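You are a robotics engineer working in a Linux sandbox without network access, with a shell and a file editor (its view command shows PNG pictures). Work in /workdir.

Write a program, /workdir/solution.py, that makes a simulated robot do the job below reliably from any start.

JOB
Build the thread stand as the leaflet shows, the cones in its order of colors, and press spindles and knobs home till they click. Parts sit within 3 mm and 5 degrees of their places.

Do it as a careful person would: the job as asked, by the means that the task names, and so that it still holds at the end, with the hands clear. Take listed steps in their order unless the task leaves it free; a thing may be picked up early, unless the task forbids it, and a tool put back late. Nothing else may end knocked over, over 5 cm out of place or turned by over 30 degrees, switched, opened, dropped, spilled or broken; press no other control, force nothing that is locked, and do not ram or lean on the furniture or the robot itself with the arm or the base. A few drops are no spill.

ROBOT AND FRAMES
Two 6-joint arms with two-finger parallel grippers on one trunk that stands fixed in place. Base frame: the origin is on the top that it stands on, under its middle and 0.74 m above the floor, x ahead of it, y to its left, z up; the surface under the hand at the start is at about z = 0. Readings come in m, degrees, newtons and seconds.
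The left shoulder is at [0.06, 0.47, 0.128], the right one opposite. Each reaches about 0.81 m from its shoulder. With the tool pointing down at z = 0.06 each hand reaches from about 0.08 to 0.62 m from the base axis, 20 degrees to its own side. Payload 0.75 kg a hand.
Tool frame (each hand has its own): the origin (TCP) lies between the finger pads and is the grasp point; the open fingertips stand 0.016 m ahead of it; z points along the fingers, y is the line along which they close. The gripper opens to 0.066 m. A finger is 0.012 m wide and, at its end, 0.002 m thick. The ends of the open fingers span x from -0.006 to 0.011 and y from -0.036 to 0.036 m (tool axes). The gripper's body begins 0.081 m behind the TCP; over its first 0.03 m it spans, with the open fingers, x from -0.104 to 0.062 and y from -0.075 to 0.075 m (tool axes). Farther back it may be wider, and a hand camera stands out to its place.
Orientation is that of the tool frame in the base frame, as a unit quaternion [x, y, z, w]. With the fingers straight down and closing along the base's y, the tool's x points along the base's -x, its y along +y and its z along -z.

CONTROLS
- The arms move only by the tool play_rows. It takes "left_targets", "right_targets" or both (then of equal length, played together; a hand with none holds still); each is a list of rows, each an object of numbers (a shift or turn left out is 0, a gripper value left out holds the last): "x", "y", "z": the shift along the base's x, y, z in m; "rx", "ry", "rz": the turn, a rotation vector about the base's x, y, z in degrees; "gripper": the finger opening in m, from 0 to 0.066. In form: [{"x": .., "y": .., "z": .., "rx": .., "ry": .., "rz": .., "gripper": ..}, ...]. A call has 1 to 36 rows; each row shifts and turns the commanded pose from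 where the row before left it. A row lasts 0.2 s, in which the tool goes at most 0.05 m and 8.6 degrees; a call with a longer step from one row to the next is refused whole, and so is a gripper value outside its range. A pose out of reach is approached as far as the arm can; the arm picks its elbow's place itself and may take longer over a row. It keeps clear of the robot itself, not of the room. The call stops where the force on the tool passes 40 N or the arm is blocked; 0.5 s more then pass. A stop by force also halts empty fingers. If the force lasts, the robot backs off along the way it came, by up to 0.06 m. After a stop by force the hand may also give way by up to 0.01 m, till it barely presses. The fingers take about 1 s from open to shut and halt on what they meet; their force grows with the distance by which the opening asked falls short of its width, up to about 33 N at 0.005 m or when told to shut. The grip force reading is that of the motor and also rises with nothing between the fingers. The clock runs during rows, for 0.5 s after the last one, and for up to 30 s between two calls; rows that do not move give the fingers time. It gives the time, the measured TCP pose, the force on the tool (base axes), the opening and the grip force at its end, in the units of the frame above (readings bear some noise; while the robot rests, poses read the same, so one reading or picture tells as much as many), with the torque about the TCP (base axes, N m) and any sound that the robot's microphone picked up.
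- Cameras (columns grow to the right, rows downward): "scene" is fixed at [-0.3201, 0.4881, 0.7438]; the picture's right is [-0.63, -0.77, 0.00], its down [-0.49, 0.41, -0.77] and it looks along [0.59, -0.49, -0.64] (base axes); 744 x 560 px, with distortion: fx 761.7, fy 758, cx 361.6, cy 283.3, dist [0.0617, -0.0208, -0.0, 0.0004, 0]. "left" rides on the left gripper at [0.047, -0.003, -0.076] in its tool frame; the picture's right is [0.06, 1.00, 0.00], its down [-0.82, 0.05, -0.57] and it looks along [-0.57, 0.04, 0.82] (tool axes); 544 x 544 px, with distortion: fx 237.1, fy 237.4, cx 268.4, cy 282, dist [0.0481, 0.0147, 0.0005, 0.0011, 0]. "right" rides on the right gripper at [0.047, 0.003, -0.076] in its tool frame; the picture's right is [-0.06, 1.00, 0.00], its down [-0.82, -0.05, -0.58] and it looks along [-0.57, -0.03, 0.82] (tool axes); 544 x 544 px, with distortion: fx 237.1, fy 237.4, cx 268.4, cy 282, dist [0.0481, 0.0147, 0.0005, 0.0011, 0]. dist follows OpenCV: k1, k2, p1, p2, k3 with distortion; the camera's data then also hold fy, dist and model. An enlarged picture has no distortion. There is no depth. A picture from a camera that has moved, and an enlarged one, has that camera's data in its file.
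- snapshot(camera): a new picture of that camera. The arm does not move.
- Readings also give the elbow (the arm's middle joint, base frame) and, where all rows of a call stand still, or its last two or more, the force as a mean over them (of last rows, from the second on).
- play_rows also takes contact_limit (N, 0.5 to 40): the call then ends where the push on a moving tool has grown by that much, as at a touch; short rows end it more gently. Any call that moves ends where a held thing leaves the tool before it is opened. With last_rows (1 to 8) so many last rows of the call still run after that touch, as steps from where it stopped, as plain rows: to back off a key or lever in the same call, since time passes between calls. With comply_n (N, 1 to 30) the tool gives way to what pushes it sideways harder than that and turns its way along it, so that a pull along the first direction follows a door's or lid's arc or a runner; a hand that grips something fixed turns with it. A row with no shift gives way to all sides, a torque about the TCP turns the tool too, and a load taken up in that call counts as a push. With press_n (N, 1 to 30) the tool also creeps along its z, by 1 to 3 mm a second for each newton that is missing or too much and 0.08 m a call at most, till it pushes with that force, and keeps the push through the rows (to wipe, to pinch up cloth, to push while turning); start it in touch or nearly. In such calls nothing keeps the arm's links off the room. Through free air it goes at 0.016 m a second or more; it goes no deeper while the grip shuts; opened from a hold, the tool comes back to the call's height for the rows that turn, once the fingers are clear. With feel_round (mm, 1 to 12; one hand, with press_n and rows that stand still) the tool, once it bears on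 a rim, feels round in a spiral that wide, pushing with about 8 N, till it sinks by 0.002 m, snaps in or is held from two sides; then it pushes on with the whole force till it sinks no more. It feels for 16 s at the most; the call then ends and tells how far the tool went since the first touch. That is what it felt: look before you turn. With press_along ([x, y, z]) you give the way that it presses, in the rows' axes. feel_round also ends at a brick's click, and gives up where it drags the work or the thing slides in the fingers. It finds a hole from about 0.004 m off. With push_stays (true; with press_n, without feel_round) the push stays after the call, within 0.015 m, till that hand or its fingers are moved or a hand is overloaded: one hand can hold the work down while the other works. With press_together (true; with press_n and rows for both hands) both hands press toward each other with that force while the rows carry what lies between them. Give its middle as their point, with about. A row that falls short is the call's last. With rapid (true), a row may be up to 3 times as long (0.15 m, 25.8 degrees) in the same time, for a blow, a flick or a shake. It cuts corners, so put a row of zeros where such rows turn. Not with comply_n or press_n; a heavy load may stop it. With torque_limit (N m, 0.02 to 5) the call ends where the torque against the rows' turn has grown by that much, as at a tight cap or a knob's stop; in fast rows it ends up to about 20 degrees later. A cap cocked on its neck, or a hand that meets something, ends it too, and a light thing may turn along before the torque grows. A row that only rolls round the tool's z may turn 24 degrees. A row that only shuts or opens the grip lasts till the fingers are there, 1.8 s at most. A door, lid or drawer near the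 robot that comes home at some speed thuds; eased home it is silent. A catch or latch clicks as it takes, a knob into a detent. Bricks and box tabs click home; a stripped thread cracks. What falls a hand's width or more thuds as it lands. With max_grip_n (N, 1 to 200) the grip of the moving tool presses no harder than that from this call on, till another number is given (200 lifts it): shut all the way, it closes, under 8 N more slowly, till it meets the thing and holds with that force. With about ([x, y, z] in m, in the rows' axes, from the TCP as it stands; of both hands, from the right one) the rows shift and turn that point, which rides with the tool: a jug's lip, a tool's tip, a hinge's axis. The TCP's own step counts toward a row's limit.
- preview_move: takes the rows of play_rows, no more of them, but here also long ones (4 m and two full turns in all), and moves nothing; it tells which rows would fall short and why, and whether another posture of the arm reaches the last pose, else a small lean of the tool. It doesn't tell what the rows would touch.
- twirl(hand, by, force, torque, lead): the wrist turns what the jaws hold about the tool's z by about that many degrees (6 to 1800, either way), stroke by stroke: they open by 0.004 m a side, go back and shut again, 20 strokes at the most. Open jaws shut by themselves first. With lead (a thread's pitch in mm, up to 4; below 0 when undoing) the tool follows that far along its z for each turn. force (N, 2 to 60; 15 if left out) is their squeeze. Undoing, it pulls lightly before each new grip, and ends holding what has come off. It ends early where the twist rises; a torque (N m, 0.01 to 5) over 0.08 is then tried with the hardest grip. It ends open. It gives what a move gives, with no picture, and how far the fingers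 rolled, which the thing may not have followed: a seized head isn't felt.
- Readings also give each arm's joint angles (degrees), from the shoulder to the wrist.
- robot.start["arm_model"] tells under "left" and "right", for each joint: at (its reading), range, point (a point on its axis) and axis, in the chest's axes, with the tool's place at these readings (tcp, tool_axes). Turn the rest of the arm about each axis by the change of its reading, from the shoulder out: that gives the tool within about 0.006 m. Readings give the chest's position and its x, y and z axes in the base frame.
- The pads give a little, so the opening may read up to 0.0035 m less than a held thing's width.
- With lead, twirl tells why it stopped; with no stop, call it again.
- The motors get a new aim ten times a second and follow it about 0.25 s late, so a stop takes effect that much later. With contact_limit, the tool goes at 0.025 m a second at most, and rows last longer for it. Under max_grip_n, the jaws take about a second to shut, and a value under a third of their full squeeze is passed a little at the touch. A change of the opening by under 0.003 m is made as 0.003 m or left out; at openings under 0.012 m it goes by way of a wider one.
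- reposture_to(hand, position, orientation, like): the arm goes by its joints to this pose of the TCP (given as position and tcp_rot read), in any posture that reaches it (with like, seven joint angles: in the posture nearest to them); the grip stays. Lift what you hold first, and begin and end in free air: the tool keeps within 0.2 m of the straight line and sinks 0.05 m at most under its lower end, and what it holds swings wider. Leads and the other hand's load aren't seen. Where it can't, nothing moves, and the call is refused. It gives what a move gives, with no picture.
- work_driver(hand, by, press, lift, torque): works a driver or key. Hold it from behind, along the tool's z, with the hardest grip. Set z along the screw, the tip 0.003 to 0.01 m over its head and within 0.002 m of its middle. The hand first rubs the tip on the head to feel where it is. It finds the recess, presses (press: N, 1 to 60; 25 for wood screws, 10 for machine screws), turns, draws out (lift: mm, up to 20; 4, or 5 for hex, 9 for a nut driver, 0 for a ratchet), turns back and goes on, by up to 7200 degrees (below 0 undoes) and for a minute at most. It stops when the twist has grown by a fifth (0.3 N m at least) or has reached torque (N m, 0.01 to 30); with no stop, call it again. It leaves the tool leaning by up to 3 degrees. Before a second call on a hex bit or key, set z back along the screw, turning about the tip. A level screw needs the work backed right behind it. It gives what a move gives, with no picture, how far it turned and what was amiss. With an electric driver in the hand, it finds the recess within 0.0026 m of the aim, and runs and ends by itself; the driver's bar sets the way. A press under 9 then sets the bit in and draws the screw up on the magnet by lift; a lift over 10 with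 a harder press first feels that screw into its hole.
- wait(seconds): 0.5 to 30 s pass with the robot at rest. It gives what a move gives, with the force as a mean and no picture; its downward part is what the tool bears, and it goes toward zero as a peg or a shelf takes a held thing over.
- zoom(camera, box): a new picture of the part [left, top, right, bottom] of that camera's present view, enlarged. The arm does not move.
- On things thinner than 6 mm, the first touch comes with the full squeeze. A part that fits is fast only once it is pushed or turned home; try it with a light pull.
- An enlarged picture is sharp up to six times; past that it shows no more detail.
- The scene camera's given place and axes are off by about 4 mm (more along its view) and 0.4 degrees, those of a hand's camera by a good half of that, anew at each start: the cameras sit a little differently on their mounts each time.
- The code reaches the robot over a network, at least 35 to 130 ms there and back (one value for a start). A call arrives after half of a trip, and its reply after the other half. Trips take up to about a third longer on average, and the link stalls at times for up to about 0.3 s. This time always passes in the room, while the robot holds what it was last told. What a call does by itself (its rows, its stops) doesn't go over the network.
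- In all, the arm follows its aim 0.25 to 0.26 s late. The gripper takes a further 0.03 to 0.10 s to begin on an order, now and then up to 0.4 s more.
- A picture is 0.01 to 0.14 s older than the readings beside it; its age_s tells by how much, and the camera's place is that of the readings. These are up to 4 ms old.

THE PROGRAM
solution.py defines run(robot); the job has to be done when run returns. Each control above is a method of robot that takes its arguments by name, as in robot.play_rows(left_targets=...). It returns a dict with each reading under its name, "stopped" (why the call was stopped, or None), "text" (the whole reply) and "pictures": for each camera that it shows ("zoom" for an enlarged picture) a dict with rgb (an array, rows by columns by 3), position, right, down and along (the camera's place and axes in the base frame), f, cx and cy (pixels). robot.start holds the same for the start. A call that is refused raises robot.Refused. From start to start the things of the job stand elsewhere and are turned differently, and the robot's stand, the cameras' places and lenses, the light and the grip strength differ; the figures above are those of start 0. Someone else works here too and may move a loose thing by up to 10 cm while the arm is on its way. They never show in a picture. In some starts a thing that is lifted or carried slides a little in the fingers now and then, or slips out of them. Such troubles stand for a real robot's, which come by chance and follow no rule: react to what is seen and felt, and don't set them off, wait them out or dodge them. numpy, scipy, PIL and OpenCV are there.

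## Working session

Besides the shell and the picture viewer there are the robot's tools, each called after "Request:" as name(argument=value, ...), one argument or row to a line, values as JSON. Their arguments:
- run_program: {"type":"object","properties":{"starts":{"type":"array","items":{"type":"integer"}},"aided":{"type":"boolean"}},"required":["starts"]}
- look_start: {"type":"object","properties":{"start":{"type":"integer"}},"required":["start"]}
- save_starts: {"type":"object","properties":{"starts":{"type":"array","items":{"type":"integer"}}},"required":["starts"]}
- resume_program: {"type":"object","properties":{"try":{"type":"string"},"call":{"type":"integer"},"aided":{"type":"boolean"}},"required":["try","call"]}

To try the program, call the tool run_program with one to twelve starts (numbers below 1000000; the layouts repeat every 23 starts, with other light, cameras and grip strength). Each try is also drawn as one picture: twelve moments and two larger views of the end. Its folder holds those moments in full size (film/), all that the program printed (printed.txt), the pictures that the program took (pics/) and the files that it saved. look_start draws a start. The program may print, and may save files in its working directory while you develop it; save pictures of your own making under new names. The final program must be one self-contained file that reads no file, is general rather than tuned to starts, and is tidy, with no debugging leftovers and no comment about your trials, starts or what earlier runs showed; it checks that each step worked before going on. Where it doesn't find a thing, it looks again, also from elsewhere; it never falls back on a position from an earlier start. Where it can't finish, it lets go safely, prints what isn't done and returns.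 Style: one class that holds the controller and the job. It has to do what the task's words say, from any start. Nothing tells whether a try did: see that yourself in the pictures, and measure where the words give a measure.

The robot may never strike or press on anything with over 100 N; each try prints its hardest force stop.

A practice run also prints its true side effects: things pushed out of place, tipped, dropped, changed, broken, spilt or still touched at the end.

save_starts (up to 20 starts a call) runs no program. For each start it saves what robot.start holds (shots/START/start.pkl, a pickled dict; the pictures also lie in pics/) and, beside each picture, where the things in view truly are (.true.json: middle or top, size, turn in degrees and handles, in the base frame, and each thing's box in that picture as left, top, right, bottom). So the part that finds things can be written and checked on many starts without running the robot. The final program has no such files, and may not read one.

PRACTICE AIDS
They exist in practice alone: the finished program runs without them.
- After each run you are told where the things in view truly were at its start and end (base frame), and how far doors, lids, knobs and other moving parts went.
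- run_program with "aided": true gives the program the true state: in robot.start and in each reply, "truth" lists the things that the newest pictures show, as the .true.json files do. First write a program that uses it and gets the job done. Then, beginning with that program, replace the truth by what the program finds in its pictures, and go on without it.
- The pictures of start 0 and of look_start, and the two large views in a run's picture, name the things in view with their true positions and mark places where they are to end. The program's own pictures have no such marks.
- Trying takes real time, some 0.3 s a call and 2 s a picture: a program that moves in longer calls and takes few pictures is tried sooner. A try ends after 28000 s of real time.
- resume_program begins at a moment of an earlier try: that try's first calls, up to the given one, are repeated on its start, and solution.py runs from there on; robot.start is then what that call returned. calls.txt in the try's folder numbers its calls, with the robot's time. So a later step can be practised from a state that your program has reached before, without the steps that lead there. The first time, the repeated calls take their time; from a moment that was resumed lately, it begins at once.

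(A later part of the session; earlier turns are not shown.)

```bash
cd /workdir && ls -la . src exp tmp | head -150 && cat build.sh
```

```text
.:
total 92
drwxr-xr-x 10 agent agent  4096 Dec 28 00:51 .
drwxr-xr-x 22 root  root   4096 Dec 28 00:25 ..
drwxr-xr-x  2 agent agent  4096 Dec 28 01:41 __pycache__
-rwxr-xr-x  1 agent agent   189 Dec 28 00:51 build.sh
drwxr-xr-x  2 agent agent  4096 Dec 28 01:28 exp
drwxr-xr-x  2 agent agent  4096 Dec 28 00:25 pics
drwxr-xr-x 34 agent agent  4096 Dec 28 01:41 runs
drwxr-xr-x 25 agent agent  4096 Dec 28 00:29 shots
-rw-r--r--  1 agent agent 41869 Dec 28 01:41 solution.py
drwxr-xr-x  2 agent agent  4096 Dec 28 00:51 src
drwxr-xr-x  3 agent agent  4096 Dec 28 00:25 start0
drwxr-xr-x  2 agent agent  4096 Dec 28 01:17 tmp

exp:
total 68
drwxr-xr-x  2 agent agent 4096 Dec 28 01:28 .
drwxr-xr-x 10 agent agent 4096 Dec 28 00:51 ..
-rw-r--r--  1 agent agent 2257 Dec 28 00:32 core.py
-rw-r--r--  1 agent agent 1787 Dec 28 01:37 dev.py
-rw-r--r--  1 agent agent 1273 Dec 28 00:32 e1.py
-rw-r--r--  1 agent agent 1445 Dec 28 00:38 e2.py
-rw-r--r--  1 agent agent 1230 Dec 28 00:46 e3.py
-rw-r--r--  1 agent agent  914 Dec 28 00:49 e4.py
-rw-r--r--  1 agent agent 1188 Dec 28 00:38 kin.py
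-rw-r--r--  1 agent agent  600 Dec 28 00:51 t1.py
-rw-r--r--  1 agent agent  763 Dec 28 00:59 t2.py
-rw-r--r--  1 agent agent 1034 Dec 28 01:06 t3.py
-rw-r--r--  1 agent agent 1920 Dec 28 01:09 t4.py
-rw-r--r--  1 agent agent 1643 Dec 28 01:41 t5.py
-rw-r--r--  1 agent agent 1001 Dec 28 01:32 t6.py
-rw-r--r--  1 agent agent 1042 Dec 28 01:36 t7.py
-rw-r--r--  1 agent agent 1293 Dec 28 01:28 t8.py

src:
total 52
drwxr-xr-x  2 agent agent  4096 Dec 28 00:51 .
drwxr-xr-x 10 agent agent  4096 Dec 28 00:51 ..
-rw-r--r--  1 agent agent  2226 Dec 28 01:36 00_head.py
-rw-r--r--  1 agent agent  4012 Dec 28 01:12 10_math.py
-rw-r--r--  1 agent agent  3286 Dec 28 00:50 20_shapes.py
-rw-r--r--  1 agent agent  9965 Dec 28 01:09 30_vision.py
-rw-r--r--  1 agent agent 18950 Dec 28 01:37 50_class.py

tmp:
total 15252
drwxr-xr-x  2 agent agent    4096 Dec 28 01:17 .
drwxr-xr-x 10 agent agent    4096 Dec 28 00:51 ..
-rw-r--r--  1 agent agent    8793 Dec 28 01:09 30_old.py
-rw-r--r--  1 agent agent 1578387 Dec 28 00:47 a.png
-rw-r--r--  1 agent agent     559 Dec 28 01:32 a.py
-rw-r--r--  1 agent agent    1137 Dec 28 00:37 an1.py
-rw-r--r--  1 agent agent    1991 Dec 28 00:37 an2.py
-rw-r--r--  1 agent agent     907 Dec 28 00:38 an3.py
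-rw-r--r--  1 agent agent    1926 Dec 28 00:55 an4.py
-rw-r--r--  1 agent agent    1645 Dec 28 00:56 an5.py
-rw-r--r--  1 agent agent 2535274 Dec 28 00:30 b.png
-rw-r--r--  1 agent agent    3115 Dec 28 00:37 basefit.py
-rw-r--r--  1 agent agent    2260 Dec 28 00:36 geo.py
-rw-r--r--  1 agent agent    1188 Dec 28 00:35 kin.py
-rw-r--r--  1 agent agent  200381 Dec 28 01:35 m.png
-rw-r--r--  1 agent agent 2996492 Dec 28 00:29 m0.png
-rw-r--r--  1 agent agent 2860709 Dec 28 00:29 m1.png
-rw-r--r--  1 agent agent 2925405 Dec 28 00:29 m2.png
-rw-r--r--  1 agent agent 2433216 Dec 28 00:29 m3.png
-rw-r--r--  1 agent agent     628 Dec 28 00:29 mont.py
-rw-r--r--  1 agent agent    1860 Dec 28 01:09 off.py
-rw-r--r--  1 agent agent     785 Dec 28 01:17 plot.py
-rw-r--r--  1 agent agent     334 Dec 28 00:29 truth.py
#!/bin/bash
cd /workdir
if [ -n "$1" ]; then cat $(ls src/*.py | grep -v 99_) "$@" > solution.py; else cat src/*.py > solution.py; fi
python3 -m py_compile solution.py && wc -l solution.py
```

```bash
cd /workdir && cat src/00_head.py src/10_math.py src/20_shapes.py
```

```text
"""Builds the thread stand: spindles, felt pads, cones, guide posts, guide bar and knobs."""
from types import SimpleNamespace as Record

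import cv2
import numpy as np
from scipy.optimize import least_squares
from scipy.spatial.transform import Rotation

HANDS = ("left", "right")
SIDE = {"left": 1.0, "right": -1.0}
UP = np.array([0.0, 0.0, 1.0])

# The arms: link lengths (m), joint limits and the half width of each joint's friction band (rad).
UPPER_ARM, UPPER_BEND, FOREARM, HAND = 0.30585, 0.19595, 0.3, 0.1997
JOINT_LOW = np.radians([-170, -98, 24, -170, 12, -170])
JOINT_HIGH = np.radians([170, 67, 168, 170, 121, 170])
FRICTION = np.radians([0.32, 0.54, 0.4, 0.17, 0.13, 0.32])
SAG = np.radians([0, 2.05, 1.63, 2.3, 0.8, 0])
STIFFNESS = np.array([43, 265, 227, 10.4, 37, 10.4])
OPEN = 0.066

# A finger's cross sections, as z, span in x and span in y outward from its pad (tool frame, m).
FINGER = ((0.018, (-0.006, 0.010), (-0.001, 0.004)), (-0.03, (-0.02, 0.0175), (0.002, 0.03)),
          (-0.05, (-0.03, 0.022), (0.004, 0.03)), (-0.072, (-0.022, 0.022), (0.004, 0.03)))

# The stand's base, in its own axes: x along the holes from "1" to "4", y away from the number strip.
BASE_TOP = 0.021
HOLE_X = np.array([-0.148, -0.093, -0.031, 0.031, 0.093, 0.148])
HOLE_RADIUS = 0.0062

GAMMA = 2.1

# The turned parts, in mm from the foot up: outline (z, r), bore radius and rims (z, r, 1 if brighter outside).
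TURNED = {
    "spindle": Record(outline=((0, 4.5), (2.5, 6), (93.5, 6), (96, 4.5)), bore=-1,
                      rims=((2.5, 6, 0), (93.5, 6, 0), (96, 4.5, 0))),
    "post": Record(outline=((0, 4.5), (2.5, 6), (151, 6), (151.01, 4), (168, 4), (171, 2.2)), bore=-1,
                   rims=((2.5, 6, 0), (151, 6, -1), (171, 2.2, -1))),
    "pad": Record(outline=((0, 24), (9.5, 24), (10, 23.5)), bore=6.6,
                  rims=((0, 24, 1), (9.5, 24, 1), (10, 7.7, 0), (9, 6.6, 0))),
    "cone": Record(outline=((0, 22), (3, 22), (3.01, 20), (58, 16), (64, 9.5), (70, 9.5)), bore=6.4,
                   rims=((3, 22, -1), (3, 20, 1), (58, 16, 0), (70, 9.5, -1), (70, 6.4, 1))),
    "knob": Record(outline=((0, 9), (17, 9), (20, 6)), bore=-1,
                   rims=((0, 9, 0), (17, 9, 0), (20, 6, 0))),
}

def unit(v):
    return v / np.maximum(np.linalg.norm(v, axis=-1, keepdims=True), 1e-12)


def turn_z(a):
    c, s = np.cos(a), np.sin(a)
    return np.array([[c, -s, 0], [s, c, 0], [0, 0, 1.0]])


def turn_y(a):
    c, s = np.cos(a), np.sin(a)
    return np.array([[c, 0, s], [0, 1.0, 0], [-s, 0, c]])


def turn(vector):
    return cv2.Rodrigues(np.asarray(vector, float))[0]


def turn_vector(R):
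    return Rotation.from_matrix(R).as_rotvec()


def frame(p=(0, 0, 0), R=np.eye(3)):
    T = np.eye(4)
    T[:3, :3], T[:3, 3] = R, p
    return T


def inverse(T):
    return frame(-T[:3, :3].T @ T[:3, 3], T[:3, :3].T)


def carry(T, points):
    return np.asarray(points) @ T[:3, :3].T + T[:3, 3]


def shifted(T, by):
    return frame(T[:3, 3] + by, T[:3, :3])


def tool_axes(heading, lean=0.0):
    """Fingers down, leaning toward the heading; they close across it, the camera is behind."""
    return turn_z(heading) @ turn_y(np.pi - lean)


def arm_points(shoulder, q):
    """Elbow, wrist and tool frame of an arm with joint angles q."""
    waist = turn_z(q[0])
    elbow = shoulder + UPPER_ARM * (waist @ turn_y(q[1] + UPPER_BEND))[:, 2]
    fore = waist @ turn_y(q[1] + q[2])
    wrist = elbow + FOREARM * fore[:, 2]
    R = fore @ turn_z(q[3]) @ turn_y(q[4]) @ turn_z(q[5])
    return elbow, wrist, frame(wrist + HAND * R[:, 2], R)


def arm_angles(shoulder, T):
    """Joint angles for a tool frame, elbow up; the arm is stretched toward what is out of reach."""
    w = T[:3, 3] - HAND * T[:3, 2] - shoulder
    bend = np.arccos(np.clip((w @ w - UPPER_ARM ** 2 - FOREARM ** 2) / (2 * UPPER_ARM * FOREARM), -1, 1))
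    lift = np.arctan2(np.hypot(w[0], w[1]), w[2]) - np.arctan2(FOREARM * np.sin(bend), UPPER_ARM + FOREARM * np.cos(bend))
    waist = np.arctan2(w[1], w[0])
    M = (turn_z(waist) @ turn_y(lift + bend)).T @ T[:3, :3]
    return np.array([waist, lift - UPPER_BEND, bend + UPPER_BEND, np.arctan2(M[1, 2], M[0, 2]),
                     np.arccos(np.clip(M[2, 2], -1, 1)), np.arctan2(M[2, 1], -M[2, 0])])


def new_view(rgb):
    colours = np.ascontiguousarray(rgb, np.float32)
    grey = colours.mean(2)
    return Record(colours=colours, grey=grey, grain=float(np.abs(np.diff(cv2.blur(grey, (1, 3)), axis=1)).clip(0, 4).mean()),
                  free=np.ones(grey.shape, np.uint8))


def project(view, points, pose=None):
    """Pixels of points in a view; pose replaces the camera's own."""
    pose = view.pose if pose is None else pose
    c = (np.asarray(points) - pose[:3, 3]) @ pose[:3, :3]
    return view.f * c[..., :2] / np.maximum(c[..., 2:], 1e-3) + view.centre


def rays(view, pixels):
    n = (np.asarray(pixels, float) - view.centre) / view.f
    return unit(np.concatenate([n, np.ones(n.shape[:-1] + (1,))], -1) @ view.pose[:3, :3].T)


def on_level(view, pixels, z):
    """Where the lines of sight through the pixels meet the level z."""
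    d, eye = rays(view, pixels), view.pose[:3, 3]
    return eye + d * (z - eye[2]) / np.minimum(d[..., 2:], -1e-3)


def pixel_area(view, pixels, z):
    """How much of the level z one pixel covers."""
    d = rays(view, pixels)
    return (z - view.pose[2, 3]) ** 2 * (d @ view.pose[:3, 2] / np.maximum(-d[..., 2], 1e-3)) ** 3 / view.f ** 2


def sample(image, pixels, how=cv2.INTER_LINEAR):
    pixels = np.asarray(pixels, np.float32)
    flat = pixels if pixels.ndim == 3 else pixels.reshape(1, -1, 2)
    out = cv2.remap(image, np.clip(flat, -9, 9999), None, how, borderMode=cv2.BORDER_CONSTANT)
    return out.reshape(pixels.shape[:-1] + image.shape[2:])



def joint_torques(shoulder, q, point, force, moment=(0, 0, 0)):
    """What each joint has to give for the hand to push with a force at a point."""
    elbow, wrist, T = arm_points(shoulder, q)
    across, fore = turn_z(q[0])[:, 1], unit(wrist - elbow)
    axes = np.array([UP, across, across, fore, turn(q[3] * fore) @ across, T[:3, 2]])
    return (axes * (np.cross(point - np.array([shoulder, shoulder, elbow, elbow, wrist, wrist]), force) + moment)).sum(1)

def balls_between(a, b, r_a, r_b=None):
    """A row of balls (x, y, z, radius) that fills a rod or a cone."""
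    a, b, r_b = np.asarray(a, float), np.asarray(b, float), r_a if r_b is None else r_b
    n = int(np.ceil(np.linalg.norm(b - a) / (0.9 * min(r_a, r_b)))) + 1
    return np.linspace(np.r_[a, r_a], np.r_[b, r_b], n)


def balls_in_slab(x, y, z, r):
    xs, ys = (np.linspace(lo + r, hi - r, int(np.ceil((hi - lo) / (1.3 * r)))) for lo, hi in (x, y))
    return np.array([[a, b, z, r] for a in xs for b in ys])


def balls_in_ring(radius, z, r, n):
    a = np.arange(n) * 2 * np.pi / n
    return np.c_[radius * np.cos(a), radius * np.sin(a), np.full(n, z), np.full(n, r)]


def carry_balls(T, balls):
    return np.c_[carry(T, balls[:, :3]), balls[:, 3]]


BALLS = {
    "spindle": balls_between((0, 0, 0.005), (0, 0, 0.091), 0.0063),
    "post": balls_between((0, 0, 0.005), (0, 0, 0.166), 0.0063),
    "pad": np.r_[balls_in_ring(0.019, 0.005, 0.0055, 20), balls_in_ring(0.012, 0.005, 0.005, 8)],
    "cone": np.r_[balls_between((0, 0, 0.019), (0, 0, 0.050), 0.020, 0.016), [[0, 0, 0.061, 0.0105]],
                  balls_in_ring(0.017, 0.005, 0.005, 14)],
    "knob": np.array([[0, 0, 0.009, 0.0095], [0, 0, 0.012, 0.0095]]),
    "bar": balls_in_slab((-0.16, 0.16), (-0.011, 0.011), 0.0045, 0.0055),
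    "base": balls_in_slab((-0.168, 0.168), (-0.048, 0.036), -0.010, 0.0105),
    "rack": balls_in_slab((-0.068, 0.068), (-0.045, 0.045), 0.013, 0.013),
}


def hand_boxes(opening):
    """The gripper as boxes (middle, half size) in the tool frame."""
    w = 500 * opening
    finger = np.array([[-5, 9, w, w + 4, 11, 16], [-7, 10, w, w + 7, 5, 11], [-9, 12, w, w + 11, -1, 5],
                       [-13, 15, w + 1, w + 16, -10, -1], [-19, 20, w + 2, w + 23, -22, -10],
                       [-28, 28, w + 3, w + 29, -50, -22], [-21, 21, w + 5, w + 29, -78, -50]], float)
    body = np.array([[-28, 28, -77, 77, -102, -78], [20, 63, -12, 12, -90, -68],
                     [-113, -28, -26, 26, -138, -96], [-36, 36, -36, 36, -225, -100]], float)
    spans = np.r_[finger, finger[:, [0, 1, 3, 2, 4, 5]] * [1, 1, -1, -1, 1, 1], body].reshape(-1, 3, 2) / 1000
    return spans.mean(2), (spans[:, :, 1] - spans[:, :, 0]) / 2


def gap_to_boxes(boxes, T, balls):
    middle, half = boxes
    local = (balls[:, :3] - T[:3, 3]) @ T[:3, :3]
    near = np.linalg.norm(local - (-0.01, 0, -0.09), axis=1) - balls[:, 3] < 0.19
    if not near.any():
        return 0.05
    out = np.abs(local[near, None] - middle) - half
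    gaps = np.linalg.norm(np.maximum(out, 0), axis=2) + np.minimum(out.max(2), 0)
    return float((gaps.min(1) - balls[near, 3]).min())


def gap_to_link(a, b, radius, balls):
    s = np.clip((balls[:, :3] - a) @ (b - a) / ((b - a) @ (b - a)), 0, 1)
    return float((np.linalg.norm(balls[:, :3] - a - s[:, None] * (b - a), axis=1) - balls[:, 3]).min() - radius)


def gap_to_balls(these, balls):
    middle = these[:, :3].mean(0)
    span = (np.linalg.norm(these[:, :3] - middle, axis=1) + these[:, 3]).max()
    near = balls[np.linalg.norm(balls[:, :3] - middle, axis=1) - balls[:, 3] < span + 0.05]
    if not len(near):
        return 0.05
    return float((np.linalg.norm(these[:, None, :3] - near[:, :3], axis=2) - near[:, 3] - these[:, 3:]).min())
```

```bash
cd /workdir && cat src/30_vision.py
```

```text
def edge(points, across, along, sign):
    """Rows of an edge model. sign: 1 if brighter toward across, -1 if darker, 0 if not known."""
    points = np.asarray(points, float)
    return np.c_[points, np.broadcast_to(across, points.shape), np.broadcast_to(along, points.shape), np.full(len(points), sign)]


def line_edge(a, b, n, across, sign=1):
    return edge(np.linspace(a, b, n), across, unit(np.subtract(b, a)), sign)


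def ring_edge(middle, radius, n, sign=1):
    a = np.arange(n) * 2 * np.pi / n
    out = np.c_[np.cos(a), np.sin(a), np.zeros(n)]
    return edge(middle + radius * out, out, np.cross(UP, out), sign)


def slab_edge(x, y, z, corner, spacing, sign):
    """The outline of a level rectangle, without its corners; across points outward."""
    nx, ny = (int((hi - lo - 2 * corner) / spacing) + 2 for lo, hi in (x, y))
    return np.concatenate([line_edge((x[0] + corner, y[k], z), (x[1] - corner, y[k], z), nx, (0, 2 * k - 1, 0), sign) for k in (0, 1)]
                          + [line_edge((x[k], y[0] + corner, z), (x[k], y[1] - corner, z), ny, (2 * k - 1, 0, 0), sign) for k in (0, 1)])


def base_edges(holes=range(6)):
    return np.concatenate([slab_edge((-0.168, 0.168), (-0.048, 0.036), 0, 0.01, 0.005, -1),
                           slab_edge((-0.12, 0.12), (-0.045, -0.03), 0.0003, 0.002, 0.005, 1)]
                          + [ring_edge((HOLE_X[k], 0, 0), HOLE_RADIUS, 24) for k in holes])


def turned_edges(kind, eye):
    """The rims and the sides of a turned part that show from the eye, all in the part's own frame."""
    shape = TURNED[kind]
    outline = np.array(shape.outline) / 1000
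    edges = [ring_edge((0, 0, z / 1000), r / 1000, 36, sign) for z, r, sign in shape.rims]
    for (z0, r0), (z1, r1) in zip(outline, outline[1:]):
        if z1 - z0 > 0.007:
            cosine = (r0 + (r1 - r0) * (eye[2] - z0) / (z1 - z0)) / max(np.hypot(eye[0], eye[1]), 1e-6)
            for side in (-1, 1) if abs(cosine) < 0.97 else ():
                out = turn_z(np.arctan2(eye[1], eye[0]) + side * np.arccos(cosine))[:, 0]
                edges.append(line_edge(r0 * out + z0 * UP, r1 * out + z1 * UP, int(np.sqrt(z1 - z0) * 100), out, 0))
    edges = np.concatenate(edges)
    ahead = edges[:, None, :3] + unit(eye - edges[:, :3])[:, None] * np.geomspace(0.001, 0.18, 30)[:, None]
    radius = np.hypot(ahead[..., 0], ahead[..., 1])
    inside = (radius < np.interp(ahead[..., 2], *outline.T, left=0, right=0) - 1e-4) & (radius > shape.bore / 1000 + 1e-4)
    return edges[~inside.any(1)]


def trace_edges(view, T, edges, reach):
    """Seeks each edge of a model placed at T across its projection, up to reach pixels away."""
    points = carry(T, edges[:, :3])
    at = project(view, points)
    across, along = (project(view, points + 1e-4 * edges[:, k:k + 3] @ T[:3, :3].T) - at for k in (3, 6))
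    along = unit(along)
    normal = np.c_[-along[:, 1], along[:, 0]]
    normal *= np.sign((across * normal).sum(1) + 1e-12)[:, None]
    steps = np.arange(-reach - 1.0, reach + 1.01, 0.5)
    spots = at[:, None] + normal[:, None] * steps[:, None]
    colours = np.maximum(sum(sample(view.colours, spots + k * along[:, None], cv2.INTER_CUBIC) for k in (-1, 0, 1)) / 3, 0)

    def slopes(profile):
        rise, sign = profile[:, 2:] - profile[:, :-2], edges[:, 9:]
        return np.where(sign == 0, np.sqrt((rise ** 2).mean(2)), sign * rise.mean(2))

    slope = slopes(colours ** GAMMA)
    row, k = np.arange(len(at)), np.clip(slope.argmax(1), 1, slope.shape[1] - 2)
    a, b, c = slope[row, k - 1], slope[row, k], slope[row, k + 1]
    found = at + normal * (steps[k + 1] + 0.5 * np.clip(0.5 * (a - c) / np.minimum(a - 2 * b + c, -1e-9), -1, 1))[:, None]
    size = np.array(view.free.shape[::-1])
    shown = (at > 3).all(1) & (at < size - 4).all(1) & (sample(view.free, at, cv2.INTER_NEAREST) > 0)
    shown &= unit(points - view.pose[:3, 3]) @ view.pose[:3, 2] > 0.2
    strong = (slopes(colours)[row, k] > 3 + 2.5 * view.grain) & (b >= a) & (b >= c)
    inside = (found > 2).all(1) & (found < size - 3).all(1) & (sample(view.free, found, cv2.INTER_NEAREST) > 0)
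    good = shown & strong & inside
    return Record(view=view, points=edges[good, :3], pixels=found[good], normal=normal[good], shown=int(shown.sum()))


def fit_pose(views, edges_for, T, spread, reaches, pivot=(0, 0, 0), carrier=None):
    """Fits a thing's pose to the edges in the views, starting from T.

    edges_for(eye) gives its edge model. spread tells how far it may be off: along and about its own axes,
    turning about the pivot. reaches are the search widths (m). With carrier(view), T is relative to that frame."""
    spread, x = np.asarray(spread, float), np.zeros(6)
    free = np.diag(spread)[spread > 0]

    def pose(x, view=None):
        P = T @ frame(x[:3] + pivot, turn(x[3:])) @ frame(np.negative(pivot))
        return carrier(view) @ P if carrier and view else P

    def misses(x):
        return np.concatenate([((project(e.view, carry(pose(x, e.view), e.points)) - e.pixels) * e.normal).sum(1) for e in seen])

    for reach in reaches:
        seen, noise = [], []
        for view in views:
            P = pose(x, view)
            edges = edges_for(carry(inverse(P), view.pose[:3, 3]))
            scale = view.f / np.median(np.abs((carry(P, edges[:, :3]) - view.pose[:3, 3]) @ view.pose[:3, 2]))
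            seen.append(trace_edges(view, P, edges, np.clip(reach * scale, 1.5, 60)))
            noise += [max(0.3, reach * scale / 6)] * len(seen[-1].points)
        if len(noise) < 10:
            return Record(pose=T, share=0.0, count=0, shown=sum(e.shown for e in seen), cover=np.diag(spread ** 2))
        noise = np.array(noise)
        for _ in range(3):
            miss = misses(x)
            J = np.stack([(misses(x + 1e-3 * d) - miss) / 1e-3 for d in free], 1)
            step = np.zeros(len(free))
            for _ in range(6):
                weight = 0.25 / (noise ** 2 + (miss + J @ step) ** 2)
                H = J.T @ (J * weight[:, None]) + np.eye(len(free))
                step = -np.linalg.solve(H, J.T @ (weight * miss) + x[spread > 0] / spread[spread > 0])
            x = x + step @ free
            if np.abs(J @ step).max() < 0.5:
                break
    count, shown = int((np.abs(misses(x)) < np.maximum(0.7, 2 * noise)).sum()), sum(e.shown for e in seen)
    return Record(pose=pose(x), share=count / shown, count=count, shown=shown, cover=free.T @ np.linalg.inv(H) @ free)


def top_view(view, z, corner, size, step, image):
    """The picture as seen from straight above, for things at the level z: rows are x, columns y."""
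    x, y = (corner[k] + step * np.arange(int(size[k] / step)) for k in (0, 1))
    points = np.stack(np.broadcast_arrays(x[:, None], y[None, :], z), -1)
    pixels = project(view, points)
    ahead = unit(points - view.pose[:3, 3]) @ view.pose[:3, 2] > 0.3
    return sample(image, pixels), (sample(view.free, pixels, cv2.INTER_NEAREST) > 0) & ahead


def level_pose(x, z):
    return frame((x[0], x[1], z), turn_z(x[2]))


def dark_spots(view):
    """Pixels of small round dark spots on a light ground."""
    size = int(0.03 * view.f / max(view.pose[2, 3], 0.1)) | 1
    ground = cv2.morphologyEx(view.grey, cv2.MORPH_CLOSE, cv2.getStructuringElement(cv2.MORPH_RECT, (size, size)))
    mask = (view.grey < 0.68 * ground) & (ground > 0.65 * np.percentile(view.grey, 97)) & (view.free > 0)
    _, _, stats, middles = cv2.connectedComponentsWithStats(mask.astype(np.uint8))
    area = stats[:, 4] * pixel_area(view, middles, BASE_TOP)
    near = np.linalg.norm(on_level(view, middles, BASE_TOP)[:, :2] - (0.2, 0), axis=1) < 0.36
    return middles[(stats[:, 4] > 8) & (stats[:, 4] > 0.5 * stats[:, 2] * stats[:, 3]) & (area > 3e-5) & (area < 3.5e-4) & near]


def spot_base(view, near=None):
    """Finds the empty base by its row of holes, in a view whose pose may be some degrees off."""
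    pixels = dark_spots(view)
    spots = on_level(view, pixels, BASE_TOP)
    guesses = []
    for i, j in zip(*np.nonzero(np.abs(np.linalg.norm(spots[:, None] - spots, axis=2) / 0.121 - 1) < 0.25)):
        for k in range(4):
            step = (spots[j] - spots[i]) / (HOLE_X[k + 2] - HOLE_X[k])
            holes = spots[i] + (HOLE_X - HOLE_X[k])[:, None] * step
            T = frame(holes.mean(0), turn_z(np.arctan2(step[1], step[0])))
            if near is not None and (T[:3, 0] @ near[:3, 0] < 0.95 or np.linalg.norm(T[:3, 3] - near[:3, 3]) > 0.06):
                continue
            gaps = np.linalg.norm(holes[:, None] - spots, axis=2)
            hit = gaps.min(1) < 0.016
            strip, beside = (sample(view.grey, project(view, carry(T, [(x, y, 0) for x in np.linspace(-0.1, 0.1, 15)]))) for y in (-0.0375, 0.018))
            dark = ((strip < 0.6 * beside) & (strip > 0)).mean()
            if hit.sum() >= 4 and dark > 0.3:
                guesses.append((hit.sum() + 2 * dark, T, hit, pixels[gaps.argmin(1)[hit]]))
    best, tried = None, set()
    for _, T, hit, matched in sorted(guesses, key=lambda g: -g[0]):
        key = hit.tobytes() + matched.tobytes()
        if key in tried or len(tried) == 5:
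            continue
        tried.add(key)
        holes, eye = np.c_[HOLE_X, np.zeros((6, 2))][hit], view.pose[:3, 3]

        def moved(x):
            swing = frame(eye, turn(x[:3])) @ frame(-eye)
            return swing @ shifted(T, x[3:6]) @ frame(R=turn_z(x[6]))

        x = least_squares(lambda x: np.r_[(project(view, carry(moved(x), holes)) - matched).ravel() / 0.5,
                                         x / (0.04, 0.04, 0.04, 0.1, 0.1, 0.004, 0.1)], np.zeros(7), x_scale=0.01).x
        fit = fit_pose([view], lambda _: base_edges(), moved(x), (0.02, 0.02, 0.02, 0.1, 0.1, 0.1), (0.006, 0.004, 0.002, 0.001, 0.0005, 0.0005))
        if fit.share > 0.65 and fit.count > 130 and (best is None or fit.count > best.count):
            best = fit
            if fit.share > 0.8:
                break
    return best
```

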